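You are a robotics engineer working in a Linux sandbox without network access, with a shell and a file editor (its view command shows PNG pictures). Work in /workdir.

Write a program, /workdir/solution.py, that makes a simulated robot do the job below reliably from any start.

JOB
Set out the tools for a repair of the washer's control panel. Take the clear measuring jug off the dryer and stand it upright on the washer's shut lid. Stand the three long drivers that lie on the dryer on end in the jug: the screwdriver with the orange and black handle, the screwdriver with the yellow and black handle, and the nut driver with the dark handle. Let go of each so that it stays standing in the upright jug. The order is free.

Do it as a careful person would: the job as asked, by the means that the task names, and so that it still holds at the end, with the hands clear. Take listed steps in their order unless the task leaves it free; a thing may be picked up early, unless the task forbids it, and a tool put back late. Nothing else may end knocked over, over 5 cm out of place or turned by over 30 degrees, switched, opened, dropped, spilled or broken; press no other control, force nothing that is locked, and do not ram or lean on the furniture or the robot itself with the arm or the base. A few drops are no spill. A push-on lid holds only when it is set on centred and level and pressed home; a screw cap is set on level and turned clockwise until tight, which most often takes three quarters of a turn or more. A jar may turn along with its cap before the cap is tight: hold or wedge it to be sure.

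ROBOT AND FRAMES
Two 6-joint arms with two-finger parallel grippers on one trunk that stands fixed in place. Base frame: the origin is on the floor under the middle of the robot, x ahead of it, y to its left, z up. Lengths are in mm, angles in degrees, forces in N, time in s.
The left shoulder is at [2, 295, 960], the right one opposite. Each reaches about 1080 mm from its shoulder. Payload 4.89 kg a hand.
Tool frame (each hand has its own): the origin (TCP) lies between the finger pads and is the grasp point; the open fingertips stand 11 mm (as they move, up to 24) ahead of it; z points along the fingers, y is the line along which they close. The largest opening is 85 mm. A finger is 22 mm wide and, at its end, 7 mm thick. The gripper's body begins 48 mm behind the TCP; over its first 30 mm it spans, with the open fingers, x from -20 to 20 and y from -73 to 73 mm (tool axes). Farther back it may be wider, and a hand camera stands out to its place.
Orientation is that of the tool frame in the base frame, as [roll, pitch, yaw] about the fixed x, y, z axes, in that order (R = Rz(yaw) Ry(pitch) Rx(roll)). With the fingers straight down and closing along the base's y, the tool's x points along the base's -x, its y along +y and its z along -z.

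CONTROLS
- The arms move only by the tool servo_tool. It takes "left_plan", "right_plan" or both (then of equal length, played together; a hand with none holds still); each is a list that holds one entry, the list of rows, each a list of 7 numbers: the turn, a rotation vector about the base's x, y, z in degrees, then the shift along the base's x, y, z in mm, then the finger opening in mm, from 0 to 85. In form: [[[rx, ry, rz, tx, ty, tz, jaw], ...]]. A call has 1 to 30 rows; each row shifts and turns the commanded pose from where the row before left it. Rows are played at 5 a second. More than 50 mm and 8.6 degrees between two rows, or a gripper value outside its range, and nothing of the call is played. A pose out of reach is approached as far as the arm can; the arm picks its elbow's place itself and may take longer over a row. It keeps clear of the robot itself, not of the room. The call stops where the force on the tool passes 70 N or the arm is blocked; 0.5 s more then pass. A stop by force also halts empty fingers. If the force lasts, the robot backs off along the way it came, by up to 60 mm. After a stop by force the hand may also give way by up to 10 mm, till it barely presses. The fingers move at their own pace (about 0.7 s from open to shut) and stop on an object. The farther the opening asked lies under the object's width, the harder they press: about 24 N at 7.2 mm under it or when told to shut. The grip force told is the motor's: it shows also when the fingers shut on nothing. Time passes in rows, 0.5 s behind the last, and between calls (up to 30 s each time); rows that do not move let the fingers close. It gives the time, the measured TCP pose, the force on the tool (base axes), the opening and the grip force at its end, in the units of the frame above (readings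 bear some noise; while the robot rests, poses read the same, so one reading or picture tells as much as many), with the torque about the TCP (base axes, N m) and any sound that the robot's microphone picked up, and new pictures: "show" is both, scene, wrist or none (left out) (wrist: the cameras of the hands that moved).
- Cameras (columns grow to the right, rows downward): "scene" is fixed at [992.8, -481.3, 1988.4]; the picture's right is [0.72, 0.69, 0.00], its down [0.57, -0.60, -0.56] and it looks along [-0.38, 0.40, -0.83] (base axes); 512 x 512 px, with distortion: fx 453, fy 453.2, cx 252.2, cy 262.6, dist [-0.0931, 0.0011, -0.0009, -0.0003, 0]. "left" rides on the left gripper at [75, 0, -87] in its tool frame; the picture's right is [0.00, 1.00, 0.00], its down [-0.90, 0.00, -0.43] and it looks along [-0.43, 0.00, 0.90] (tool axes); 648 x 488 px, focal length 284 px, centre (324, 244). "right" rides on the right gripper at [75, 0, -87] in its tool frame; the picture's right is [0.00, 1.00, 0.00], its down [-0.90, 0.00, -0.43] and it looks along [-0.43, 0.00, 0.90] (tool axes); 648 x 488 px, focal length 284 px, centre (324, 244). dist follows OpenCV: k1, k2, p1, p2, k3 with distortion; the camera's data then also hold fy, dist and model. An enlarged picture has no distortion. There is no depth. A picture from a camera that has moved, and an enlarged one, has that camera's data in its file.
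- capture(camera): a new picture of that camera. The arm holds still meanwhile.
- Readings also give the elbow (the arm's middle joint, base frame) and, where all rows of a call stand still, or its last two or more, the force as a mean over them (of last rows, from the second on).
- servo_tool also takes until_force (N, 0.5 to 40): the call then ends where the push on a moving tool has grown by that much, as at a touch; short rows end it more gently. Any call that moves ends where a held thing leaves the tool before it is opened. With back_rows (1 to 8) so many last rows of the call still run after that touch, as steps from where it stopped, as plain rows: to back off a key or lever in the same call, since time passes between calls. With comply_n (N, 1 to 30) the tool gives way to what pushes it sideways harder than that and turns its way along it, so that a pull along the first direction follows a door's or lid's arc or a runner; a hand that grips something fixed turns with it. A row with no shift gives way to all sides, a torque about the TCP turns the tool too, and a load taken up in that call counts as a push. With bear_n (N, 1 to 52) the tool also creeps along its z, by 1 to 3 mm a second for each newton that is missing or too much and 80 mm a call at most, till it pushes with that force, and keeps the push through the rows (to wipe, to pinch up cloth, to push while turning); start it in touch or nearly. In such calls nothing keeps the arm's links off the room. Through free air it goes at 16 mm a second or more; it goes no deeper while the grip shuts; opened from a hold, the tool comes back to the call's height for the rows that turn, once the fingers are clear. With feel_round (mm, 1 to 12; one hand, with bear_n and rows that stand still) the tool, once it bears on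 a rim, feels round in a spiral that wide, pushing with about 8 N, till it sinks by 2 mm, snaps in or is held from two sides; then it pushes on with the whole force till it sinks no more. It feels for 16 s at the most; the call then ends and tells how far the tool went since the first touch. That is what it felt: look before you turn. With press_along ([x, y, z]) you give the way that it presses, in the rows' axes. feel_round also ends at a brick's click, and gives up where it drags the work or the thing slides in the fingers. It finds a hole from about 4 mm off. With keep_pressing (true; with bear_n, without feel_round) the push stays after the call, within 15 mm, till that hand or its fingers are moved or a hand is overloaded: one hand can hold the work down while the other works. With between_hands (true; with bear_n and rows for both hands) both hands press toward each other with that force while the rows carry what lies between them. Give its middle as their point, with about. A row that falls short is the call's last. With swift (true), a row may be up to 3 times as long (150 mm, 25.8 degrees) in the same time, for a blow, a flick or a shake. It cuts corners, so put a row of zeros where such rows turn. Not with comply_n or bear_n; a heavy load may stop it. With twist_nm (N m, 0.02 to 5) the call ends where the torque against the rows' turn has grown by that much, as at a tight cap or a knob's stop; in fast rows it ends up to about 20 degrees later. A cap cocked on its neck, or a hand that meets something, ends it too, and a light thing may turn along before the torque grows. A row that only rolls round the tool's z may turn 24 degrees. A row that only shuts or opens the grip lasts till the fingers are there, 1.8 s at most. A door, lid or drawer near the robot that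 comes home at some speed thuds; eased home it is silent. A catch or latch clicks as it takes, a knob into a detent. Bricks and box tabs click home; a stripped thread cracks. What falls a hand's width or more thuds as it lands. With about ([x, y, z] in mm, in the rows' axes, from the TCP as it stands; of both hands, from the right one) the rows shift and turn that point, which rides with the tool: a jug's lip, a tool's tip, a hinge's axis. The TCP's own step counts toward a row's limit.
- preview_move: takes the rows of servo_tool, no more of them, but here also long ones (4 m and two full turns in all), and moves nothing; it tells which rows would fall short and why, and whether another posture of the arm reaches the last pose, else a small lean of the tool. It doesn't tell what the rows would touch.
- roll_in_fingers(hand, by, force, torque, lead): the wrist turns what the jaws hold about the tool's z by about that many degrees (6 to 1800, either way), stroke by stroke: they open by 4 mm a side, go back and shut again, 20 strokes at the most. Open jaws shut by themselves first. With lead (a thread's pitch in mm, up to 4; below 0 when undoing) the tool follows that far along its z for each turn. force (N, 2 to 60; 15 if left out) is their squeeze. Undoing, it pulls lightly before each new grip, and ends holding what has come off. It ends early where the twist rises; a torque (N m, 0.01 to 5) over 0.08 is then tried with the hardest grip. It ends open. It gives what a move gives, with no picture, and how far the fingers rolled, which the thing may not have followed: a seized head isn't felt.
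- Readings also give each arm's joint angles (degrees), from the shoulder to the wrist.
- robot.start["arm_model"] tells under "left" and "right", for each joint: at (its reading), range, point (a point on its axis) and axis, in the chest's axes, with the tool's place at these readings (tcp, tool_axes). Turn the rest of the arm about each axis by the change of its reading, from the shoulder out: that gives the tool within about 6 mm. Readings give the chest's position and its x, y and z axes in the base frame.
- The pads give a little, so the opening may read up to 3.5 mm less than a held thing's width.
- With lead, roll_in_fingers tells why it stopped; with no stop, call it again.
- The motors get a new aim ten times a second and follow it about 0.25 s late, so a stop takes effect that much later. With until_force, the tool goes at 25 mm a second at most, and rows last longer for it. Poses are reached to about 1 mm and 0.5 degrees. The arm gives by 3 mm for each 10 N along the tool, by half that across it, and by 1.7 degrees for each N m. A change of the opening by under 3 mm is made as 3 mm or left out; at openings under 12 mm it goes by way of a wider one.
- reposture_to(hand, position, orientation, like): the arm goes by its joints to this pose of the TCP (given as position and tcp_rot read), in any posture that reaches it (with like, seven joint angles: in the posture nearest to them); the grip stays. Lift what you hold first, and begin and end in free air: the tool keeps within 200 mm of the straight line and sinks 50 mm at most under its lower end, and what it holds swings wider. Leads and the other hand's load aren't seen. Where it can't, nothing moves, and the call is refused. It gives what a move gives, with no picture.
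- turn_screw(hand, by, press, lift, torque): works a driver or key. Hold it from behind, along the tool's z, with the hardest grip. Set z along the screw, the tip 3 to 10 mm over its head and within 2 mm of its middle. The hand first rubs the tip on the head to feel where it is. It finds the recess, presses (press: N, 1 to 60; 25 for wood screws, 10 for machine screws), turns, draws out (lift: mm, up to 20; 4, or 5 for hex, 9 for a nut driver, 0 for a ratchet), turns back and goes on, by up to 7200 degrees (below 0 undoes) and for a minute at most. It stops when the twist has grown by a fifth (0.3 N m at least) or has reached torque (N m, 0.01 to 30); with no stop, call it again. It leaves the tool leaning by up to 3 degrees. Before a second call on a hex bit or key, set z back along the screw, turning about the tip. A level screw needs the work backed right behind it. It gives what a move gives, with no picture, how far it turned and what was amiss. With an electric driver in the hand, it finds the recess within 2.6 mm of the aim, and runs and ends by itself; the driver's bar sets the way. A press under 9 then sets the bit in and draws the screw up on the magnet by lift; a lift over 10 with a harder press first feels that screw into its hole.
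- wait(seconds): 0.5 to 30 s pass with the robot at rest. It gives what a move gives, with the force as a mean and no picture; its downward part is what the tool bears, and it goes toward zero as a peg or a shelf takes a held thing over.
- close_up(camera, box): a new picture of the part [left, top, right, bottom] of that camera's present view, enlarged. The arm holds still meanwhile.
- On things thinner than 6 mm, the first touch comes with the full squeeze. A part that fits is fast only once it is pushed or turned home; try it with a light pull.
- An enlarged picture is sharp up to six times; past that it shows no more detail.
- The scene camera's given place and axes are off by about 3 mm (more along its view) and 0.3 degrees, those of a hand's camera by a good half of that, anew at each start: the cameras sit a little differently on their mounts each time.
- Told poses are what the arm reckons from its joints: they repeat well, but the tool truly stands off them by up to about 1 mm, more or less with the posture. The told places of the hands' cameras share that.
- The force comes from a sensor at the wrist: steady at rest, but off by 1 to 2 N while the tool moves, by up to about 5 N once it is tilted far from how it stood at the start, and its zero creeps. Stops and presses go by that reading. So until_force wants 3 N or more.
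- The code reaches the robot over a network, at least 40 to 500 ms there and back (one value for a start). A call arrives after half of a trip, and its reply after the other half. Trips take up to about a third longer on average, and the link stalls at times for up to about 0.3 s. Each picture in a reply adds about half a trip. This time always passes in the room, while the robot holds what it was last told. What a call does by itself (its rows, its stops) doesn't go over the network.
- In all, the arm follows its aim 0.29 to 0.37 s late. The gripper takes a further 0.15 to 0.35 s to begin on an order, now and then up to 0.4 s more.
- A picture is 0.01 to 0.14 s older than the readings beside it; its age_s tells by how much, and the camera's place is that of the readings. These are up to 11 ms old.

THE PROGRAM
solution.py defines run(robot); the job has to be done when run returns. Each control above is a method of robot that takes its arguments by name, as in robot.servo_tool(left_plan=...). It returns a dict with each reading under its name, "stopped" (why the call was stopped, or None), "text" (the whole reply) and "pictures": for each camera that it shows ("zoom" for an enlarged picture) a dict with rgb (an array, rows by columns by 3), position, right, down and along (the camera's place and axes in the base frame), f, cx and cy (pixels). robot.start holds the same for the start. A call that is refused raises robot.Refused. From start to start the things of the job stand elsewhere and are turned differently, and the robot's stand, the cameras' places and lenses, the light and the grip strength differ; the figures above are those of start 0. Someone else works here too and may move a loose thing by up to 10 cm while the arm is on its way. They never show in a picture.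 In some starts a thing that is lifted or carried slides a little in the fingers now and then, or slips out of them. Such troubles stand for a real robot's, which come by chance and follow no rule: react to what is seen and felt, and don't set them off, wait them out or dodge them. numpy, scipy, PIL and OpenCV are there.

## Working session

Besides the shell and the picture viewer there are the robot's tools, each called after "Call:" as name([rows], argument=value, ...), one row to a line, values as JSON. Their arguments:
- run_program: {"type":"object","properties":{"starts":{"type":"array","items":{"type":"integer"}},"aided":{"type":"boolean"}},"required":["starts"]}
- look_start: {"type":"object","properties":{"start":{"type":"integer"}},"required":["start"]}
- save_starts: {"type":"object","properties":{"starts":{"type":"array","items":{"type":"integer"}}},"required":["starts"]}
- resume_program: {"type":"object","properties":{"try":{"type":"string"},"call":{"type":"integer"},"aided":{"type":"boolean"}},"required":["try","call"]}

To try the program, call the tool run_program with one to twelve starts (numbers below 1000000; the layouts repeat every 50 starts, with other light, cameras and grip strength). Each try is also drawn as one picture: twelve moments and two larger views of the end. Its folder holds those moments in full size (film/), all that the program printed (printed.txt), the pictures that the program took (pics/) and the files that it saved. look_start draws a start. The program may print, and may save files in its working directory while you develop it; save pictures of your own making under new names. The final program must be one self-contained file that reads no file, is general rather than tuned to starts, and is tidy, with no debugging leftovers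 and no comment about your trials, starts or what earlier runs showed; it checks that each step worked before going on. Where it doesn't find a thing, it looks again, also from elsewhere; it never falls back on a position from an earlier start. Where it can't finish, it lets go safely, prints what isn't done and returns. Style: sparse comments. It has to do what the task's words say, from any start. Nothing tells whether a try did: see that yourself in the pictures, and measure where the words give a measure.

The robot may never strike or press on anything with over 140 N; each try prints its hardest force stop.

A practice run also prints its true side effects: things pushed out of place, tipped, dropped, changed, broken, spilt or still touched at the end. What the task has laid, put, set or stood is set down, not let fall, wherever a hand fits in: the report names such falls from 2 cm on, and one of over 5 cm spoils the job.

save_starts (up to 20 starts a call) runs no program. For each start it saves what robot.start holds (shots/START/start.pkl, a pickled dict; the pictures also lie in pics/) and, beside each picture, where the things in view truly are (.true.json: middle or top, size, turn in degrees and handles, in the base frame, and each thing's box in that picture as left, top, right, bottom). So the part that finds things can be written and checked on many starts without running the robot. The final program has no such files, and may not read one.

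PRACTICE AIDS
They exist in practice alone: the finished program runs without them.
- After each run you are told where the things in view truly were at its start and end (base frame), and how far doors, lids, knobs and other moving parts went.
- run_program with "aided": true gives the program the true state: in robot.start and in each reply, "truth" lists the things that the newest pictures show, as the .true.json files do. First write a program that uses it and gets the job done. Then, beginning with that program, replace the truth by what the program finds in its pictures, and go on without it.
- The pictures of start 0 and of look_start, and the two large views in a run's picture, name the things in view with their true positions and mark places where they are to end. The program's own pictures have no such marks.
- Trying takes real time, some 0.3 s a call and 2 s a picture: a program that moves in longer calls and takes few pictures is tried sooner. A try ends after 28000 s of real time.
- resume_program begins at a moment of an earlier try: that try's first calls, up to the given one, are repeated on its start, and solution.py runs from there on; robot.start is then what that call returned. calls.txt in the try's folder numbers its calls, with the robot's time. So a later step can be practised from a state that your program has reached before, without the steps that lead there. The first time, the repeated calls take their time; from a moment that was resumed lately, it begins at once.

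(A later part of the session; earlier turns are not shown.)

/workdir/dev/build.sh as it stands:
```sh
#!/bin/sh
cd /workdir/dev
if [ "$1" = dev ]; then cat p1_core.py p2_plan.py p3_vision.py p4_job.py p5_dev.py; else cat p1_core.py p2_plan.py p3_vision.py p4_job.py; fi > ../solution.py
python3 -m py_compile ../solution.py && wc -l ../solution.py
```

```bash
cd /workdir/dev; cat p4_job.py
```

```text
# ---------------------------------------------------------------- doing

# The least fits that count as seen; less will do for a thing that shows just where it is expected.
MACHINES_FIT, JUG_FIT, HANDLE_FIT, LYING_FIT, STANDING_FIT = 0.4, 0.48, 0.5, 0.52, 0.42
JUG_STILL_FIT, LYING_STILL_FIT = 0.3, 0.4


class Job:
    def __init__(self, robot):
        self.robot, self.readings = robot, dict(robot.start)
        self.left, self.right = Arm(robot, "left", self.readings), Arm(robot, "right", self.readings)
        self.machines, self.jug, self.lying, self.standing, self.clutter = None, None, {}, {}, []
        self.just_seen, self.missed = None, Counter()
        self.holder, self.held_width, self.trail = None, 0.0, []
        self.undone = ["jug", *LENGTH]

    # ---- moving

    def around(self, arm, but=None):
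        """What this arm has to keep clear of, apart from the machines."""
        other = self.left if arm is self.right else self.right
        things = [self.jug, *self.lying.values(), *self.standing.values(), *self.clutter, other.body]
        return [t for t in things if t is not None and t is not but]

    def travel(self, arm, goal, jaw=85.0):
        if np.linalg.norm(arm.pose.p - goal.p) < 3 and np.allclose(arm.pose.R, goal.R, atol=0.02) and arm.jaw == jaw:
            return
        obstacles = self.around(arm) + [self.machines] * (self.machines is not None)
        path = plan_travel(arm, arm.pose, goal, hand_balls(max(jaw, arm.jaw)), obstacles)
        if path is None:
            raise Stuck(f"no free way for the {arm.side} hand")
        stopped = arm.play(path, jaw)
        if stopped or np.linalg.norm(arm.pose.p - goal.p) > 12:
            raise Trouble(f"the {arm.side} hand did not get there: {stopped}")

    def park(self, arm):
        self.travel(arm, next(pose for owner, pose in self.lookouts() if owner is arm))

    def carry(self, path, **guard):
        """Moves what is held; returns whether the guard ended the move."""
        arm = self.holder
        stopped = arm.play(path, **guard)
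        self.trail += path[:np.argmin([np.linalg.norm(q.p - arm.pose.p) for q in path])] if stopped else path
        if arm.width < 0.4 * self.held_width or "left the tool" in (stopped or ""):
            self.let_go()
            raise Trouble("it slipped out of the fingers")
        if stopped and not guard:
            raise Trouble(f"the move was stopped: {stopped}")
        return bool(stopped)

    def retrace(self, length):
        """Takes what is held back along the way it came, until the trail is this long."""
        kept = self.trail[:length]
        self.carry(self.trail[length - 1:][::-1])
        self.trail = kept

    def let_go(self):
        arm, self.holder = self.holder, None
        arm.grip(RELEASE_JAW, 4)
        arm.play(line(arm.pose, arm.pose.backed(APPROACH), 12))

    def set_down(self, down):
        arm = self.holder
        for _ in range(3):
            height = arm.pose.p[2]
            self.carry(line(arm.pose, down.moved(-8 * UP), 1.5), until_force=4)
            if arm.pose.p[2] < down.p[2] + 5 or height - arm.pose.p[2] < 2.5:
                break
        self.let_go()

    def put_back(self):
        grasp = self.trail[0]
        if len(self.trail) > 2:
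            self.retrace(2)
        self.set_down(grasp)

    # ---- looking

    def look(self, arm):
        reply = self.robot.capture(camera=arm.side)
        return View(reply["pictures"][arm.side], [self.left.body, self.right.body])

    def survey(self):
        for x, y, z in ((500, 0, 1360), (440, 120, 1450), (560, -100, 1400)):
            for arm, side in ((self.left, 420), (self.right, -250)):
                self.travel(arm, Pose(np.array([x, y + side, z], float), aim(0, 15)))
            machines, fit = find_machines([self.look(self.left), self.look(self.right)])
            if fit > MACHINES_FIT:
                self.machines = machines
                return
        raise Stuck("the washer and the dryer were not found")

    def lookouts(self):
        """Places to look down from: over the whole dryer, over the whole washer, then over parts of them."""
        places = ((self.right, -185, -735, 408, 13), (self.left, -185, 20, 408, 13), (self.right, -30, -680, 358, 24),
                  (self.right, -190, -450, 340, 8), (self.right, -190, -950, 320, 8), (self.left, -90, -120, 370, 20))
        poses = [(arm, Pose(self.machines.lid + [x, y, z], aim(0, pitch))) for arm, x, y, z, pitch in places]
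        return [(arm, pose) for arm, pose in poses if arm.slack([pose]) > 0]

    def posts(self, arm, foot):
        """Places from which this hand can watch a jug on the lid."""
        azimuths = (120, 175, 95) if arm is self.left else (250, 230)
        poses = [looking(foot + 370 * heading(azimuth) + 350 * UP, foot + 140 * UP) for azimuth in azimuths]
        return [pose for pose in poses if arm.slack([pose]) > 0]

    def see_jug(self, views, near=None):
        """The jug as the views show it, or None; and how well its handle shows."""
        jug, fit, handle_fit = find_jug(views, self.machines, near)
        stayed = jug is not None and near is not None and flat(jug.foot - near) < 10
        if fit < (JUG_STILL_FIT if stayed else JUG_FIT):
            return None, 0.0
        if handle_fit < HANDLE_FIT and self.jug is not None and flat(jug.foot - self.jug.foot) < 15:
            jug.yaw = self.jug.yaw
        return jug, handle_fit

    def see_drivers(self, view, kinds, near=None):
        """Those of these drivers that the view shows lying, no two in one place."""
        fits = [fit for kind in kinds for fit in find_lying([view], self.machines, kind, near)]
        taken = [d for d in [*self.lying.values(), *self.standing.values()] if d.kind not in kinds]
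        found = {}
        for driver, fit in sorted(fits, key=lambda o: -o[1]):
            free = all(np.linalg.norm(driver.middle - d.middle) > 25 for d in taken + list(found.values()))
            stayed = near is not None and flat(driver.middle - near) < 10
            least = LYING_STILL_FIT if stayed else LYING_FIT - 0.05 * self.missed[driver.kind]
            if fit > least and free and driver.kind not in found:
                found[driver.kind] = driver
        return found

    def search(self, name):
        """Looks for the jug or a lying driver from one lookout after another, noting all that lies there."""
        best = None
        for number, (arm, pose) in enumerate(self.lookouts()):
            try:
                self.travel(arm, pose)
            except Stuck:
                continue
            view = self.look(arm)
            found = self.see_drivers(view, [k for k in LENGTH if k not in self.standing])
            self.lying.update({k: d for k, d in found.items() if number == 0 or k == name or k not in self.lying})
            if number == 0:
                self.clutter = find_clutter(view, self.machines, self.lying.values())
            if name in found:
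                return True
            if name == "jug":
                jug, handle_fit = self.see_jug([view])
                if jug and (best is None or handle_fit > best):
                    self.jug, best = jug, handle_fit
                if best is not None and best > HANDLE_FIT and (len(self.lying) + len(self.standing) == 3 or number > 1):
                    break
        return best is not None

    def see_standing(self, views):
        """Updates the drivers in the jug; returns how well each shows."""
        fits = {}
        for kind, last in self.standing.items():
            self.standing[kind], fits[kind] = find_standing(views, self.machines, kind, self.jug, last)
        return fits

    def watch_jug(self, views):
        """Follows the jug on the lid, and the drivers in it; returns whether it has moved."""
        jug, _ = self.see_jug(views, self.jug.foot)
        for pose in self.posts(self.left, self.jug.foot):
            if jug is None:
                self.travel(self.left, pose)
                views = [self.look(self.left)]
                jug, _ = self.see_jug(views)
        if jug is None:
            raise Stuck("the jug does not show upright")
        if flat(jug.foot - self.jug.foot) < 6:
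            return False
        spin = turn(UP, jug.yaw - self.jug.yaw)
        self.standing = {k: Driver(k, jug.foot + spin @ (d.butt - self.jug.foot), spin @ d.axis) for k, d in self.standing.items()}
        self.jug = jug
        self.see_standing(views)
        return True

    def inspect_jug(self):
        """Pictures of the jug from several sides."""
        views = []
        for arm, count in ((self.right, 1), (self.left, 2)):
            for pose in self.posts(arm, self.jug.foot)[:count]:
                self.travel(arm, pose)
                views.append(self.look(arm))
            self.park(arm)
        self.watch_jug(views)
        return views

    # ---- the steps

    def sight(self, arm, thing):
        """The thing as this hand's camera shows it near its last place, or None."""
        view = self.look(arm)
        if isinstance(thing, Jug):
            return self.see_jug([view], thing.foot)[0]
        return self.see_drivers(view, [thing.kind], thing.middle).get(thing.kind)

    def pick(self, arm, thing, grasp, lift):
        """Takes the thing by this grasp, corrected by what the hand sees on its way there, and lifts it."""
        is_jug = isinstance(thing, Jug)
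        jaw, thinnest, thickest = (JUG_JAW, 2, 9) if is_jug else (DRIVER_JAW, 24, 39)
        self.travel(arm, grasp.backed(APPROACH), jaw)
        for second in (False, True):
            seen = self.sight(arm, thing)
            if seen is None:
                raise Trouble("it does not show where it was")
            spin = wrap(seen.yaw - thing.yaw)
            if np.linalg.norm(seen.middle - thing.middle) > 14 or abs(spin) > (20 if is_jug else 10):
                self.note(seen)
                raise Trouble("it is not where it was")
            aimed = grasp.turned(turn(UP, 0 if is_jug else spin), thing.middle).moved(seen.middle - thing.middle)
            arm.play(line(arm.pose, aimed.backed(70), 15))
            arm.play(line(arm.pose, aimed, 4.5), until_force=8)
            if np.linalg.norm(arm.pose.p - aimed.p) < 6:
                now = seen if second else self.sight(arm, seen)
                if now and flat(now.middle - seen.middle) < 10 and (is_jug or abs(wrap(now.yaw - seen.yaw)) < 12):
                    break
            arm.play(line(arm.pose, aimed.backed(APPROACH), 12))
        else:
            raise Trouble("the fingers met something on the way")
        arm.grip(0, 5)
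        self.holder, self.held_width, self.trail = arm, arm.width, [arm.pose]
        if not thinnest < arm.width < thickest:
            self.let_go()
            raise Trouble("the fingers missed it")
        if not is_jug:
            del self.lying[thing.kind]
        self.carry(line(arm.pose, arm.pose.moved(lift * UP), 10))
        self.trail = [self.trail[0], arm.pose]

    def note(self, thing):
        if isinstance(thing, Jug):
            self.jug = thing
        else:
            self.lying[thing.kind], self.just_seen = thing, thing.kind

    def jug_is_set(self):
        return self.jug is not None and self.machines.inside(self.jug.foot, LID) > JUG_FOOT + 5 and \
            (bool(self.standing) or flat(self.jug.foot - jug_spot(self.machines)) < 50)

    def move_jug(self):
        arm, goal = self.right, jug_spot(self.machines)
        if not self.search("jug"):
            raise Stuck("it does not show upright")
        if self.jug_is_set():
            return
        self.travel(self.left, self.posts(self.left, goal)[0])
        jug = self.jug
        plan = plan_jug(arm, jug, self.machines, self.around(arm, jug), goal)
        if plan is None:
            raise Stuck("there is no grasp of it")
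        grasp, path, down = plan
        self.pick(arm, jug, grasp, path[0].p[2] - grasp.p[2])
        self.carry(path)
        self.set_down(down)
        self.jug = Jug(goal, jug.yaw + bearing(down.R @ grasp.R[0]))
        self.watch_jug([self.look(arm), self.look(self.left)])

    def shift(self, driver):
        """Lays the driver where the right hand can take it by its butt."""
        for halfway, arm in product((False, True), (self.right, self.left)):
            if arm is self.left:
                self.park(self.right)
            plan = plan_shift(arm, self.right, driver, self.machines, self.around(arm, driver), halfway)
            if plan:
                grasp, path, down = plan
                self.pick(arm, driver, grasp, path[0].p[2] - grasp.p[2])
                self.carry(path)
                self.set_down(down)
                self.note(driver.held_by(grasp).placed_by(down))
                return
        raise Stuck("there is no grasp of it")

    def plan_entry(self, start, held, but=None, tried=()):
        return plan_carry(self.right, start, held, self.jug, list(self.standing.values()), self.machines, self.around(self.right, but), tried)

    def insert(self, held):
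        """Takes the held driver to the jug, lowers it until its tip is on the floor, and lets go."""
        arm, tried = self.right, []
        for _ in range(9):
            plan = self.plan_entry(arm.pose, held, tried=tried)
            if plan is None:
                break
            goal, final, level, up = plan
            self.carry(level)
            if self.watch_jug([self.look(self.left)]):
                continue
            self.carry(up)
            views = [self.look(arm), self.look(self.left)]
            held, _ = find_held(views, self.machines, held, arm.pose)
            final = hand_for(held, goal, final.R[:, 2])
            down = way_down(arm, held, goal, final)
            if self.watch_jug(views[1:]) or down is None or clearance([final], hand_balls(RELEASE_JAW), self.around(arm)) < -2:
                continue
            self.carry(line(arm.pose, down[0], 5, held.tip))
            outside = len(self.trail)
            if not self.carry(down, until_force=6):
                self.carry(line(arm.pose, final.moved(20 * goal.axis), 1.3), until_force=3.5)
            floor = self.jug.foot[2] + JUG_FLOOR
            if arm.pose.place(held.tip)[2] > floor + 7:
                held, _ = find_held([self.look(arm), self.look(self.left)], self.machines, held, arm.pose)
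            if arm.pose.place(held.tip)[2] < floor + 7 + 3 * len(tried):
                self.standing[held.kind] = held.placed_by(arm.pose)
                self.let_go()
                return
            tried.append(goal)
            self.retrace(outside)
        raise Stuck("there is no way into the jug")

    def stand(self, kind):
        arm, known, self.just_seen = self.right, self.just_seen == kind, None
        if not known and not self.search(kind):
            driver, fit = find_standing(self.inspect_jug(), self.machines, kind, self.jug)
            if fit < STANDING_FIT or any(np.linalg.norm(driver.middle - d.middle) < 22 for d in self.standing.values()):
                self.missed[kind] += 1
                raise Stuck("it was not found")
            self.standing[kind] = driver
            return
        self.travel(self.left, self.posts(self.left, self.jug.foot)[0])
        if self.watch_jug([self.look(self.left)]) and not self.jug_is_set():
            return
        driver = self.lying[kind]
        grasp = standing_grasp(arm, driver, self.machines, self.around(arm, driver))
        plan = grasp and self.plan_entry(grasp.moved(DRIVER_LIFT * UP), driver.held_by(grasp), driver)
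        if plan is None:
            if grasp and known:
                raise Stuck("there is no way into the jug")
            self.shift(driver)
            return
        self.pick(arm, driver, grasp, DRIVER_LIFT)
        self.insert(driver.held_by(grasp))
        views = [self.look(arm), self.look(self.left)]
        self.watch_jug(views[1:])
        self.see_standing(views)

    def check(self):
        """Looks at the result; a driver that turns out to lie about is to be stood again."""
        fits = self.see_standing(self.inspect_jug())
        self.undone = ["jug"] * (not self.jug_is_set()) + [k for k in LENGTH if fits.get(k, 0) < STANDING_FIT]
        doubtful = [self.standing.pop(k) for k in self.undone if k in self.standing]
        self.standing.update({d.kind: d for d in doubtful if not self.search(d.kind)})

    def work(self):
        self.survey()
        tries, stuck = Counter(), Counter()

        def pending():
            names = [k for k in LENGTH if k not in self.standing] if self.jug_is_set() else ["jug"]
            return [name for name in names if tries[name] < 20 and stuck[name] < 3]

        while pending():
            name = min(pending(), key=stuck.__getitem__)
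            tries[name] += 1
            try:
                if name == "jug":
                    self.move_jug()
                else:
                    self.stand(name)
            except (Trouble, self.robot.Refused) as trouble:
                print(f"{NAME[name]}: {trouble}")
                stuck[name] += isinstance(trouble, Stuck)
                self.free_hands()
            if not pending() and self.jug_is_set():
                self.check()

    def free_hands(self):
        try:
            if self.holder:
                self.put_back()
        except (Trouble, self.robot.Refused):
            if self.holder:
                self.let_go()


def run(robot):
    job = Job(robot)
    try:
        job.work()
    except (Trouble, robot.Refused) as trouble:
        print(f"Stopped: {trouble}")
    finally:
        job.free_hands()
    if job.undone:
        print("Not seen to stand in its place:", ", ".join(NAME[name] for name in job.undone))
    else:
        print("The jug stands on the washer's lid with the three drivers standing in it.")
```

```bash
cd /workdir/dev; cat p5_dev.py; cat summ.py; cat vlib.py; ./build.sh dev
```

```text
# ---- development logging
import json, traceback, time
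KIND = {'cross screwdriver': 'orange', 'flat screwdriver': 'yellow', 'nut driver': 'dark'}
def note_(*a):
    with open('notes.txt', 'a') as f: print(*a, file=f)
def short_(o):
    if isinstance(o, Driver): return f'<{o.kind} mid {np.round(o.middle)} tip {np.round(o.tip)} yaw {o.yaw:.0f}>'
    if isinstance(o, Jug): return f'<jug {np.round(o.foot)} {o.yaw:.0f}>'
    if isinstance(o, Machines): return f'<lid {np.round(o.lid)}>'
    if isinstance(o, Pose): return f'<pose {np.round(o.p)}>'
    if isinstance(o, Arm): return o.side
    if isinstance(o, (float, np.floating)): return f'{o:.2f}'
    if isinstance(o, (list, tuple)): return '[' + ', '.join(short_(x) for x in o) + ']' if len(o) < 5 else f'[{len(o)} ..{short_(o[-1])}]'
    if isinstance(o, dict): return '{' + ', '.join(f'{k}: {short_(v)}' for k, v in o.items()) + '}'
    if isinstance(o, View): return f'view{o.n}'
    return str(o)[:90]
_run = run
def run(robot):
    np.set_printoptions(suppress=True, precision=1)
    LOG, depth, J = [], [0], []
    def traced(name, f, method, show_args=True):
        def g(*a, **k):
            if method and not J: J.append(a[0])
            t = J[0].readings['t'] if J else 0
            args = short_(list(a[method:])[:4]) if show_args else ''
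            if method: note_('  ' * depth[0] + f'{t:.0f} {name}{args}')
            depth[0] += 1; c = time.process_time()
            try: r = f(*a, **k)
            finally: depth[0] -= 1
            if not method or r is not None: note_('  ' * depth[0] + f'  {name}{"" if method else args} -> {short_(r)}' + (f' ({time.process_time() - c:.1f}s)' if not method else ''))
            return r
        return g
    for n in 'survey search move_jug stand shift insert pick set_down let_go put_back retrace check inspect_jug'.split():
        setattr(Job, n, traced(n, getattr(Job, n), 1))
    for n in 'find_machines find_jug find_held find_standing plan_jug plan_shift plan_carry'.split():
        globals()[n] = traced(n, globals()[n], 0, False)
    _see = Job.see_drivers
    def see(self, view, kinds, near=None):
        r = _see(self, view, kinds, near); note_('  ' * depth[0] + 'see_drivers', view.n, short_(r)); return r
    Job.see_drivers = see
    _play = Arm.play
    def play(self, path, jaw=None, **o):
        st = _play(self, path, jaw, **o)
        extra = [l for l in self.readings['text'].split('\n') if 'sound' in l.lower() or 'heard' in l.lower()]
        if st or o or extra: note_('  ' * depth[0] + f'play {self.side} {len(path)} {o} left {np.round(path[-1].p - self.pose.p, 1)} w {self.width} F {self.readings[self.side + "_force"]} {st and st[:60]} {extra}')
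        return st
    Arm.play = play
    _grip = Arm.grip
    def grip(self, jaw, rows=3):
        _grip(self, jaw, rows); note_('  ' * depth[0] + f'grip {jaw} -> {self.width}')
    Arm.grip = grip
    def look(self, arm):
        r = robot.capture(camera=arm.side); p = r['pictures'][arm.side]; rd = self.readings
        v = View(p, [self.left.body, self.right.body]); v.n = len(LOG)
        tag = traceback.extract_stack()[-2].name
        LOG.append(dict(tag=tag, cam=arm.side, key=arm.side, position=list(p['position']), cx=p['cx'], truth=r.get('truth'), lid=self.machines and list(self.machines.lid),
                        **{s: [rd[s + '_position'], rd[s + '_tcp_rot'], rd[s + '_grip_width']] for s in ('left', 'right')}))
        tr = ' '.join(f"{KIND.get(t['name'], t['name'][-3:])}:{[int(x) for x in (t['handles'][0] if t['name'] in KIND else t['centre'])]}/{t['yaw']:.0f}/{t['tilt']}" for t in r.get('truth') or [] if 'moves' not in t)
        note_('  ' * depth[0] + f'view{v.n} {arm.side} {tag} {tr}')
        return v
    Job.look = look
    try: _run(robot)
    finally: json.dump(LOG, open('log.json', 'w'))
import sys,re,glob,numpy as np
def vec(s): return np.array([float(x) for x in s.split()])
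def lean(m):
    a=vec(m.group(2))-vec(m.group(3)); return f"{m.group(1)[0]}{np.degrees(np.arctan2(np.hypot(a[0],a[1]),a[2])):.0f}/{np.degrees(np.arctan2(a[1],a[0])):.0f}"
D=r'<(\w+) mid \[([^\]]*)\] tip \[([^\]]*)\]'
for run in sys.argv[1:]:
    L=open(run+'/notes.txt').read().split('\n'); out=[]; plan=None; jf=[]; inins=False
    for l in L:
        s=l.strip()
        if 'plan_carry -> [' in s: plan=re.search(D,s)
        if 'find_jug' in s: jf.append(float(s.split(', ')[-2]))
        if re.match(r'\d+ insert',s): h0=vec(re.search(D,s).group(3))
        if 'find_held' in s: m=re.search(D,s); out.append(f"h{np.linalg.norm(vec(m.group(3))-h0):.0f}({s.split(', ')[-1][:4]})")
        if "'until_force': 3.5" in s: out.append(f"[{lean(plan)} short {np.linalg.norm(vec(re.search(r'left .([^]]*)',s).group(1)))-20:.0f}]")
        if ("'until_force': 6" in s or "'until_force': 8" in s) and 'stopped' in s: out.append('GUARD'+s[s.index('{')+15:s.index(' w ')])
        if "'until_force': 4" in s: out.append(f"set{-vec(re.search(r'left .([^]]*)',s).group(1))[2]-8:.0f}")
        if 'left the tool' in s: out.append('SLIP')
        if 'find_standing' in s: m=re.search(D,s); out.append(f"{lean(m)}({s.split(', ')[-1][1:4]})")
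        if re.match(r'\d+ (check|retrace|put_back)',s): out.append(s.split()[1].split('[')[0].upper())
        if '-> None' in s: out.append(s.split()[0]+':NONE')
    print(run.split('/')[-1],f'jugfit {min(jf):.2f}',' '.join(out))
for f in ('p1_core.py','p2_plan.py','p3_vision.py','truthlib.py'): exec(open('/workdir/dev/'+f).read())
from data import *
import time,sys
np.set_printoptions(suppress=True,precision=1,linewidth=200)
def P(x): return Pose(np.array(x[0],float),Rotation.from_euler('xyz',x[1],degrees=True).as_matrix())
def robot_of(e):
    parts=[]
    for s in ('left','right'):
        q=P(e[s]); b=hand_balls(e[s][2]); parts.append((q.place(b[0]),b[1]))
        l=Arm(None,s,{}).solve([q])[1][0]
        if not np.isnan(l).any(): parts.append((l,np.full(len(l),62.)))
    return [Body(*joined(*parts))]
def V(e): return View(load(e['path']),robot_of(e))
1548 ../solution.py
```

Call:
run_program(starts=[67,100,101,102,103,104,105,106,107,108,109,110], aided=true)

```text
start 67: the program ran to its end; ended at 215 s after 100 calls; force stops 0; side effects: none; picture: runs/013_start67/film.png
truly, at the start (base frame, mm): measuring jug middle [937.0, -485.0, 1044.0], turned 92.0 degrees; washer lid middle [733.0, 399.0, 985.0], turned to -0.0 degrees (shut 0.0, open 104.0); cross screwdriver middle [826.0, -103.0, 987.0], turned -48.0 degrees; flat screwdriver middle [694.0, -359.0, 987.0], turned 79.0 degrees; nut driver middle [559.0, -426.0, 987.0], turned -111.0 degrees
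truly, at the end (base frame, mm): measuring jug middle [639.0, 217.0, 1064.0], turned -153.0 degrees; washer lid middle [733.0, 399.0, 985.0], turned to -0.0 degrees (shut 0.0, open 104.0); cross screwdriver middle [638.0, 242.0, 1094.0], turned -78.0 degrees; flat screwdriver middle [676.0, 211.0, 1098.0], turned 143.0 degrees; nut driver middle [635.0, 223.0, 1101.0], turned -34.0 degrees
truly, parts that move: washer lid turns from 0 (shut) to 104 (open) degrees: -0 at the start, -0 to -0 on the way, -0 at the end; dryer start button slides from 0 (shut) to 5 (open) mm: -0 at the start, -0 to -0 on the way, -0 at the end; dryer timer dial turns from 0 (shut) to 180 (open) degrees: -0 at the start, -0 to -0 on the way, -0 at the end; dryer wrinkle care dial turns from 0 (shut) to 60 (open) degrees: 0 at the start, 0 to 0 on the way, 0 at the end; dryer heat dial turns from 0 (shut) to 120 (open) degrees: 0 at the start, 0 to 0 on the way, 0 at the end; cold supply valve turns from 0 (shut) to 270 (open) degrees: 270 at the start, 270 to 270 on the way, 270 at the end; washer start button slides from 0 (shut) to 5 (open) mm: -0 at the start, -0 to -0 on the way, -0 at the end; washer cycle dial turns from 0 (shut) to 250 (open) degrees: 0 at the start, 0 to 0 on the way, 0 at the end
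The jug stands on the washer's lid with the three drivers standing in it.

start 100: the program ran to its end; ended at 235 s after 111 calls; force stops 0; side effects: none; picture: runs/013_start100/film.png
truly, at the start (base frame, mm): measuring jug middle [919.0, -155.0, 1044.0], turned 96.0 degrees; washer lid middle [683.0, 449.0, 985.0], turned to -0.0 degrees (shut 0.0, open 104.0); cross screwdriver middle [797.0, -23.0, 987.0], turned 77.0 degrees; flat screwdriver middle [629.0, -14.0, 987.0], turned -151.0 degrees; nut driver middle [653.0, -359.0, 987.0], turned -129.0 degrees
truly, at the end (base frame, mm): measuring jug middle [605.0, 290.0, 1064.0], turned 81.0 degrees; washer lid middle [683.0, 449.0, 985.0], turned to -0.0 degrees (shut 0.0, open 104.0); cross screwdriver middle [582.0, 290.0, 1094.0], turned -65.0 degrees; flat screwdriver middle [628.0, 268.0, 1098.0], turned 156.0 degrees; nut driver middle [577.0, 257.0, 1103.0], turned -18.0 degrees
truly, parts that move: washer lid turns from 0 (shut) to 104 (open) degrees: -0 at the start, -0 to -0 on the way, -0 at the end; dryer wrinkle care dial turns from 0 (shut) to 60 (open) degrees: 0 at the start, 0 to 0 on the way, 0 at the end; dryer timer dial turns from 0 (shut) to 180 (open) degrees: -0 at the start, -0 to -0 on the way, -0 at the end; dryer heat dial turns from 0 (shut) to 120 (open) degrees: 0 at the start, 0 to 0 on the way, 0 at the end; dryer start button slides from 0 (shut) to 5 (open) mm: -0 at the start, -0 to -0 on the way, -0 at the end; washer start button slides from 0 (shut) to 5 (open) mm: -0 at the start, -0 to -0 on the way, -0 at the end; washer cycle dial turns from 0 (shut) to 250 (open) degrees: -0 at the start, -0 to -0 on the way, -0 at the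 end; dryer drum turns from 0 (shut) to 360 (open) degrees: 0 at the start, 0 to 0 on the way, 0 at the end
The jug stands on the washer's lid with the three drivers standing in it.

start 101: the program ran to its end; ended at 258 s after 99 calls; force stops 0; side effects: none; picture: runs/013_start101/film.png
truly, at the start (base frame, mm): measuring jug middle [878.0, -120.0, 1044.0], turned 97.0 degrees; washer lid middle [733.0, 499.0, 985.0], turned to -0.0 degrees (shut 0.0, open 104.0); cross screwdriver middle [761.0, 21.0, 987.0], turned -3.0 degrees; flat screwdriver middle [650.0, -178.0, 987.0], turned 69.0 degrees; nut driver middle [651.0, -431.0, 987.0], turned 121.0 degrees
truly, at the end (base frame, mm): measuring jug middle [676.0, 335.0, 1064.0], turned 58.0 degrees; washer lid middle [733.0, 499.0, 985.0], turned to -0.0 degrees (shut 0.0, open 104.0); cross screwdriver middle [685.0, 303.0, 1094.0], turned 136.0 degrees; flat screwdriver middle [639.0, 322.0, 1098.0], turned -57.0 degrees; nut driver middle [646.0, 289.0, 1104.0], turned -1.0 degrees
truly, parts that move: washer lid turns from 0 (shut) to 104 (open) degrees: -0 at the start, -0 to -0 on the way, -0 at the end; dryer timer dial turns from 0 (shut) to 180 (open) degrees: -0 at the start, -0 to -0 on the way, -0 at the end; dryer wrinkle care dial turns from 0 (shut) to 60 (open) degrees: 0 at the start, 0 to 0 on the way, 0 at the end; dryer heat dial turns from 0 (shut) to 120 (open) degrees: 0 at the start, 0 to 0 on the way, 0 at the end; dryer start button slides from 0 (shut) to 5 (open) mm: -0 at the start, -0 to -0 on the way, -0 at the end; washer start button slides from 0 (shut) to 5 (open) mm: -0 at the start, -0 to -0 on the way, -0 at the end; washer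 cycle dial turns from 0 (shut) to 250 (open) degrees: 0 at the start, 0 to 0 on the way, 0 at the end; dryer door turns from 0 (shut) to 115 (open) degrees: 0 at the start, 0 to 0 on the way, 0 at the end
The jug stands on the washer's lid with the three drivers standing in it.

start 102: the program ran to its end; ended at 246 s after 114 calls; force stops 0; side effects: none; picture: runs/013_start102/film.png
truly, at the start (base frame, mm): measuring jug middle [799.0, -197.0, 1044.0], turned -105.0 degrees; washer lid middle [683.0, 349.0, 985.0], turned to -0.0 degrees (shut 0.0, open 104.0); cross screwdriver middle [690.0, -114.0, 987.0], turned -90.0 degrees; flat screwdriver middle [526.0, -119.0, 987.0], turned -57.0 degrees; nut driver middle [576.0, -360.0, 987.0], turned -151.0 degrees
truly, at the end (base frame, mm): measuring jug middle [640.0, 235.0, 1064.0], turned -97.0 degrees; washer lid middle [683.0, 349.0, 985.0], turned to -0.0 degrees (shut 0.0, open 104.0); cross screwdriver middle [623.0, 266.0, 1094.0], turned -75.0 degrees; flat screwdriver middle [666.0, 236.0, 1099.0], turned 144.0 degrees; nut driver middle [625.0, 215.0, 1106.0], turned 28.0 degrees
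truly, parts that move: washer lid turns from 0 (shut) to 104 (open) degrees: -0 at the start, -0 to -0 on the way, -0 at the end; dryer heat dial turns from 0 (shut) to 120 (open) degrees: 0 at the start, 0 to 0 on the way, 0 at the end; dryer wrinkle care dial turns from 0 (shut) to 60 (open) degrees: 0 at the start, 0 to 0 on the way, 0 at the end; dryer timer dial turns from 0 (shut) to 180 (open) degrees: -0 at the start, -0 to -0 on the way, -0 at the end; washer start button slides from 0 (shut) to 5 (open) mm: -0 at the start, -0 to -0 on the way, -0 at the end; washer cycle dial turns from 0 (shut) to 250 (open) degrees: 0 at the start, 0 to 0 on the way, 0 at the end; washer temperature dial turns from 0 (shut) to 120 (open) degrees: 0 at the start, 0 to 0 on the way, 0 at the end; dryer start button slides from 0 (shut) to 5 (open) mm: -0 at the start, -0 to -0 on the way, -0 at the end
The jug stands on the washer's lid with the three drivers standing in it.

start 103: the program ran to its end; ended at 282 s after 121 calls; force stops 0; side effects: none; picture: runs/013_start103/film.png
truly, at the start (base frame, mm): measuring jug middle [804.0, -160.0, 1044.0], turned 36.0 degrees; washer lid middle [733.0, 349.0, 985.0], turned to -0.0 degrees (shut 0.0, open 104.0); cross screwdriver middle [790.0, -334.0, 987.0], turned -172.0 degrees; flat screwdriver middle [660.0, -150.0, 987.0], turned -90.0 degrees; nut driver middle [561.0, -171.0, 987.0], turned -97.0 degrees
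truly, at the end (base frame, mm): measuring jug middle [680.0, 216.0, 1064.0], turned 12.0 degrees; washer lid middle [733.0, 349.0, 985.0], turned to -0.0 degrees (shut 0.0, open 104.0); cross screwdriver middle [653.0, 233.0, 1095.0], turned -82.0 degrees; flat screwdriver middle [689.0, 202.0, 1097.0], turned 139.0 degrees; nut driver middle [661.0, 179.0, 1104.0], turned 57.0 degrees
truly, parts that move: washer lid turns from 0 (shut) to 104 (open) degrees: -0 at the start, -0 to -0 on the way, -0 at the end; dryer wrinkle care dial turns from 0 (shut) to 60 (open) degrees: 0 at the start, 0 to 0 on the way, 0 at the end; dryer heat dial turns from 0 (shut) to 120 (open) degrees: 0 at the start, 0 to 0 on the way, 0 at the end; dryer timer dial turns from 0 (shut) to 180 (open) degrees: -0 at the start, -0 to -0 on the way, -0 at the end; washer start button slides from 0 (shut) to 5 (open) mm: -0 at the start, -0 to -0 on the way, -0 at the end; dryer start button slides from 0 (shut) to 5 (open) mm: -0 at the start, -0 to -0 on the way, -0 at the end; washer cycle dial turns from 0 (shut) to 250 (open) degrees: 0 at the start, 0 to 0 on the way, 0 at the end; dryer drum turns from 0 (shut) to 360 (open) degrees: 0 at the start, 0 to 0 on the way, 0 at the end
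measuring jug: it is not where it was
The jug stands on the washer's lid with the three drivers standing in it.

start 104: the program ran to its end; ended at 301 s after 121 calls; force stops 0; side effects: none; picture: runs/013_start104/film.png
truly, at the start (base frame, mm): measuring jug middle [830.0, -256.0, 1044.0], turned -91.0 degrees; washer lid middle [683.0, 349.0, 985.0], turned to -0.0 degrees (shut 0.0, open 104.0); cross screwdriver middle [824.0, -79.0, 987.0], turned 11.0 degrees; flat screwdriver middle [593.0, -106.0, 987.0], turned -27.0 degrees; nut driver middle [561.0, -371.0, 987.0], turned -24.0 degrees
truly, at the end (base frame, mm): measuring jug middle [635.0, 234.0, 1064.0], turned -98.0 degrees; washer lid middle [683.0, 349.0, 985.0], turned to -0.0 degrees (shut 0.0, open 104.0); cross screwdriver middle [618.0, 264.0, 1095.0], turned -69.0 degrees; flat screwdriver middle [664.0, 244.0, 1099.0], turned 161.0 degrees; nut driver middle [623.0, 212.0, 1105.0], turned 24.0 degrees
truly, parts that move: washer lid turns from 0 (shut) to 104 (open) degrees: -0 at the start, -0 to -0 on the way, -0 at the end; dryer wrinkle care dial turns from 0 (shut) to 60 (open) degrees: 0 at the start, 0 to 0 on the way, 0 at the end; dryer heat dial turns from 0 (shut) to 120 (open) degrees: 0 at the start, 0 to 0 on the way, 0 at the end; dryer timer dial turns from 0 (shut) to 180 (open) degrees: -0 at the start, -0 to -0 on the way, -0 at the end; dryer start button slides from 0 (shut) to 5 (open) mm: -0 at the start, -0 to -0 on the way, -0 at the end; washer start button slides from 0 (shut) to 5 (open) mm: -0 at the start, -0 to -0 on the way, -0 at the end; washer cycle dial turns from 0 (shut) to 250 (open) degrees: 0 at the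 start, 0 to 0 on the way, 0 at the end; dryer drum turns from 0 (shut) to 360 (open) degrees: 0 at the start, 0 to 0 on the way, 0 at the end
orange screwdriver: it is not where it was
The jug stands on the washer's lid with the three drivers standing in it.

start 105: the program ran to its end; ended at 238 s after 109 calls; force stops 0; side effects: none; picture: runs/013_start105/film.png
truly, at the start (base frame, mm): measuring jug middle [896.0, -336.0, 1044.0], turned 69.0 degrees; washer lid middle [683.0, 299.0, 985.0], turned to -0.0 degrees (shut 0.0, open 104.0); cross screwdriver middle [760.0, -230.0, 987.0], turned -90.0 degrees; flat screwdriver middle [668.0, -282.0, 987.0], turned 81.0 degrees; nut driver middle [552.0, -495.0, 987.0], turned 77.0 degrees
truly, at the end (base frame, mm): measuring jug middle [652.0, 251.0, 1064.0], turned 79.0 degrees; washer lid middle [683.0, 299.0, 985.0], turned to -0.0 degrees (shut 0.0, open 104.0); cross screwdriver middle [636.0, 255.0, 1094.0], turned -75.0 degrees; flat screwdriver middle [675.0, 235.0, 1100.0], turned 170.0 degrees; nut driver middle [627.0, 208.0, 1104.0], turned -5.0 degrees
truly, parts that move: washer lid turns from 0 (shut) to 104 (open) degrees: -0 at the start, -0 to -0 on the way, -0 at the end; dryer wrinkle care dial turns from 0 (shut) to 60 (open) degrees: 0 at the start, 0 to 0 on the way, 0 at the end; dryer timer dial turns from 0 (shut) to 180 (open) degrees: -0 at the start, -0 to -0 on the way, -0 at the end; dryer heat dial turns from 0 (shut) to 120 (open) degrees: 0 at the start, 0 to 0 on the way, 0 at the end; dryer start button slides from 0 (shut) to 5 (open) mm: -0 at the start, -0 to -0 on the way, -0 at the end; washer start button slides from 0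 (shut) to 5 (open) mm: -0 at the start, -0 to -0 on the way, -0 at the end; washer cycle dial turns from 0 (shut) to 250 (open) degrees: 0 at the start, 0 to 0 on the way, 0 at the end; washer temperature dial turns from 0 (shut) to 120 (open) degrees: 0 at the start, 0 to 0 on the way, 0 at the end
The jug stands on the washer's lid with the three drivers standing in it.

start 106: the program ran to its end; ended at 346 s after 172 calls; force stops 0; side effects: none; picture: runs/013_start106/film.png
truly, at the start (base frame, mm): measuring jug middle [811.0, -171.0, 1044.0], turned -170.0 degrees; washer lid middle [733.0, 299.0, 985.0], turned to -0.0 degrees (shut 0.0, open 104.0); cross screwdriver middle [827.0, -367.0, 987.0], turned -142.0 degrees; flat screwdriver middle [586.0, -454.0, 987.0], turned -89.0 degrees; nut driver middle [565.0, -694.0, 987.0], turned 118.0 degrees
truly, at the end (base frame, mm): measuring jug middle [683.0, 185.0, 1064.0], turned -106.0 degrees; washer lid middle [733.0, 299.0, 985.0], turned to -0.0 degrees (shut 0.0, open 104.0); cross screwdriver middle [671.0, 218.0, 1094.0], turned -82.0 degrees; flat screwdriver middle [705.0, 189.0, 1095.0], turned 138.0 degrees; nut driver middle [663.0, 170.0, 1105.0], turned 6.0 degrees
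truly, parts that move: washer lid turns from 0 (shut) to 104 (open) degrees: -0 at the start, -0 to -0 on the way, -0 at the end; dryer heat dial turns from 0 (shut) to 120 (open) degrees: 0 at the start, 0 to 0 on the way, 0 at the end; washer start button slides from 0 (shut) to 5 (open) mm: -0 at the start, -0 to -0 on the way, -0 at the end; dryer wrinkle care dial turns from 0 (shut) to 60 (open) degrees: 0 at the start, 0 to 0 on the way, 0 at the end; dryer timer dial turns from 0 (shut) to 180 (open) degrees: -0 at the start, -0 to -0 on the way, -0 at the end; washer cycle dial turns from 0 (shut) to 250 (open) degrees: 0 at the start, 0 to 0 on the way, 0 at the end; washer temperature dial turns from 0 (shut) to 120 (open) degrees: 0 at the start, 0 to 0 on the way, 0 at the end; dryer start button slides from 0 (shut) to 5 (open) mm: -0 at the start, -0 to -0 on the way, -0 at the end
orange screwdriver: it is not where it was
nut driver: it slipped out of the fingers
nut driver: it slipped out of the fingers
The jug stands on the washer's lid with the three drivers standing in it.

start 107: the program ran to its end; ended at 347 s after 140 calls; force stops 0; side effects: none; picture: runs/013_start107/film.png
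truly, at the start (base frame, mm): measuring jug middle [831.0, -323.0, 1044.0], turned 64.0 degrees; washer lid middle [683.0, 399.0, 985.0], turned to -0.0 degrees (shut 0.0, open 104.0); cross screwdriver middle [635.0, -288.0, 987.0], turned -77.0 degrees; flat screwdriver middle [534.0, -69.0, 987.0], turned 19.0 degrees; nut driver middle [541.0, -372.0, 987.0], turned 98.0 degrees
truly, at the end (base frame, mm): measuring jug middle [619.0, 276.0, 1064.0], turned 91.0 degrees; washer lid middle [683.0, 399.0, 985.0], turned to -0.0 degrees (shut 0.0, open 104.0); cross screwdriver middle [602.0, 282.0, 1094.0], turned -43.0 degrees; flat screwdriver middle [645.0, 261.0, 1099.0], turned 159.0 degrees; nut driver middle [610.0, 226.0, 1104.0], turned 49.0 degrees
truly, parts that move: washer lid turns from 0 (shut) to 104 (open) degrees: -0 at the start, -0 to -0 on the way, -0 at the end; dryer timer dial turns from 0 (shut) to 180 (open) degrees: -0 at the start, -0 to -0 on the way, -0 at the end; dryer wrinkle care dial turns from 0 (shut) to 60 (open) degrees: 0 at the start, 0 to 0 on the way, 0 at the end; dryer start button slides from 0 (shut) to 5 (open) mm: -0 at the start, -0 to -0 on the way, -0 at the end; dryer heat dial turns from 0 (shut) to 120 (open) degrees: 0 at the start, 0 to 0 on the way, 0 at the end; washer start button slides from 0 (shut) to 5 (open) mm: -0 at the start, -0 to -0 on the way, -0 at the end; washer cycle dial turns from 0 (shut) to 250 (open) degrees: 0 at the start, 0 to 0 on the way, 0 at the end; dryer door turns from 0 (shut) to 115 (open) degrees: 0 at the start, 0 to 0 on the way, 0 at the end
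orange screwdriver: it is not where it was
nut driver: it is not where it was
The jug stands on the washer's lid with the three drivers standing in it.

start 108: the program ran to its end; ended at 215 s after 113 calls; force stops 0; side effects: none; picture: runs/013_start108/film.png
truly, at the start (base frame, mm): measuring jug middle [886.0, -69.0, 1044.0], turned -4.0 degrees; washer lid middle [683.0, 399.0, 985.0], turned to -0.0 degrees (shut 0.0, open 104.0); cross screwdriver middle [847.0, -177.0, 987.0], turned -178.0 degrees; flat screwdriver middle [598.0, -245.0, 987.0], turned 79.0 degrees; nut driver middle [537.0, -530.0, 987.0], turned 98.0 degrees
truly, at the end (base frame, mm): measuring jug middle [632.0, 272.0, 1064.0], turned 26.0 degrees; washer lid middle [683.0, 399.0, 985.0], turned to -0.0 degrees (shut 0.0, open 104.0); cross screwdriver middle [847.0, -177.0, 987.0], turned -178.0 degrees; flat screwdriver middle [642.0, 253.0, 1099.0], turned 161.0 degrees; nut driver middle [587.0, 275.0, 1107.0], turned -56.0 degrees
truly, parts that move: washer lid turns from 0 (shut) to 104 (open) degrees: -0 at the start, -0 to -0 on the way, -0 at the end; dryer heat dial turns from 0 (shut) to 120 (open) degrees: 0 at the start, 0 to 0 on the way, 0 at the end; dryer wrinkle care dial turns from 0 (shut) to 60 (open) degrees: 0 at the start, 0 to 0 on the way, 0 at the end; dryer timer dial turns from 0 (shut) to 180 (open) degrees: -0 at the start, -0 to -0 on the way, -0 at the end; washer start button slides from 0 (shut) to 5 (open) mm: -0 at the start, -0 to -0 on the way, -0 at the end; dryer start button slides from 0 (shut) to 5 (open) mm: -0 at the start, -0 to -0 on the way, -0 at the end; washer cycle dial turns from 0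 (shut) to 250 (open) degrees: 0 at the start, 0 to 0 on the way, 0 at the end; dryer door turns from 0 (shut) to 115 (open) degrees: 0 at the start, 0 to 0 on the way, 0 at the end
orange screwdriver: no free way for the right hand
yellow screwdriver: no free way for the right hand
nut driver: no free way for the right hand
orange screwdriver: no free way for the right hand
yellow screwdriver: no free way for the right hand
nut driver: no free way for the right hand
orange screwdriver: it was not found
Not seen to stand in its place: orange screwdriver

start 109: the program ran to its end; ended at 356 s after 159 calls; force stops 0; side effects: none; picture: runs/013_start109/film.png
truly, at the start (base frame, mm): measuring jug middle [891.0, -115.0, 1044.0], turned 143.0 degrees; washer lid middle [683.0, 349.0, 985.0], turned to -0.0 degrees (shut 0.0, open 104.0); cross screwdriver middle [707.0, -355.0, 987.0], turned 178.0 degrees; flat screwdriver middle [704.0, -130.0, 987.0], turned -113.0 degrees; nut driver middle [500.0, -250.0, 987.0], turned 98.0 degrees
truly, at the end (base frame, mm): measuring jug middle [623.0, 237.0, 1064.0], turned -161.0 degrees; washer lid middle [683.0, 349.0, 985.0], turned to -0.0 degrees (shut 0.0, open 104.0); cross screwdriver middle [616.0, 255.0, 1094.0], turned -69.0 degrees; flat screwdriver middle [660.0, 233.0, 1097.0], turned 151.0 degrees; nut driver middle [623.0, 208.0, 1105.0], turned 28.0 degrees
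truly, parts that move: washer lid turns from 0 (shut) to 104 (open) degrees: -0 at the start, -0 to -0 on the way, -0 at the end; dryer heat dial turns from 0 (shut) to 120 (open) degrees: 0 at the start, 0 to 0 on the way, 0 at the end; dryer wrinkle care dial turns from 0 (shut) to 60 (open) degrees: 0 at the start, 0 to 0 on the way, 0 at the end; washer start button slides from 0 (shut) to 5 (open) mm: -0 at the start, -0 to -0 on the way, -0 at the end; dryer timer dial turns from 0 (shut) to 180 (open) degrees: -0 at the start, -0 to -0 on the way, -0 at the end; dryer start button slides from 0 (shut) to 5 (open) mm: -0 at the start, -0 to -0 on the way, -0 at the end; washer cycle dial turns from 0 (shut) to 250 (open) degrees: 0 at the start, 0 to 0 on the way, 0 at the end; washer temperature dial turns from 0 (shut) to 120 (open) degrees: 0 at the start, 0 to 0 on the way, 0 at the end
measuring jug: it is not where it was
The jug stands on the washer's lid with the three drivers standing in it.

start 110: the program ran to its end; ended at 211 s after 98 calls; force stops 0; side effects: none; picture: runs/013_start110/film.png
truly, at the start (base frame, mm): measuring jug middle [895.0, -154.0, 1044.0], turned -91.0 degrees; washer lid middle [683.0, 349.0, 985.0], turned to -0.0 degrees (shut 0.0, open 104.0); cross screwdriver middle [710.0, -165.0, 987.0], turned 90.0 degrees; flat screwdriver middle [526.0, -151.0, 987.0], turned 129.0 degrees; nut driver middle [570.0, -368.0, 987.0], turned -143.0 degrees
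truly, at the end (base frame, mm): measuring jug middle [649.0, 236.0, 1064.0], turned -103.0 degrees; washer lid middle [683.0, 349.0, 985.0], turned to -0.0 degrees (shut 0.0, open 104.0); cross screwdriver middle [634.0, 266.0, 1094.0], turned -68.0 degrees; flat screwdriver middle [676.0, 239.0, 1097.0], turned 134.0 degrees; nut driver middle [625.0, 228.0, 1104.0], turned -17.0 degrees
truly, parts that move: washer lid turns from 0 (shut) to 104 (open) degrees: -0 at the start, -0 to -0 on the way, -0 at the end; dryer heat dial turns from 0 (shut) to 120 (open) degrees: 0 at the start, 0 to 0 on the way, 0 at the end; dryer wrinkle care dial turns from 0 (shut) to 60 (open) degrees: 0 at the start, 0 to 0 on the way, 0 at the end; dryer timer dial turns from 0 (shut) to 180 (open) degrees: -0 at the start, -0 to -0 on the way, -0 at the end; washer start button slides from 0 (shut) to 5 (open) mm: -0 at the start, -0 to -0 on the way, -0 at the end; dryer start button slides from 0 (shut) to 5 (open) mm: -0 at the start, -0 to -0 on the way, -0 at the end; washer cycle dial turns from 0 (shut) to 250 (open) degrees: 0 at the start, 0 to 0 on the way, 0 at the end; washer temperature dial turns from 0 (shut) to 120 (open) degrees: 0 at the start, 0 to 0 on the way, 0 at the end
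The jug stands on the washer's lid with the three drivers standing in it.
```

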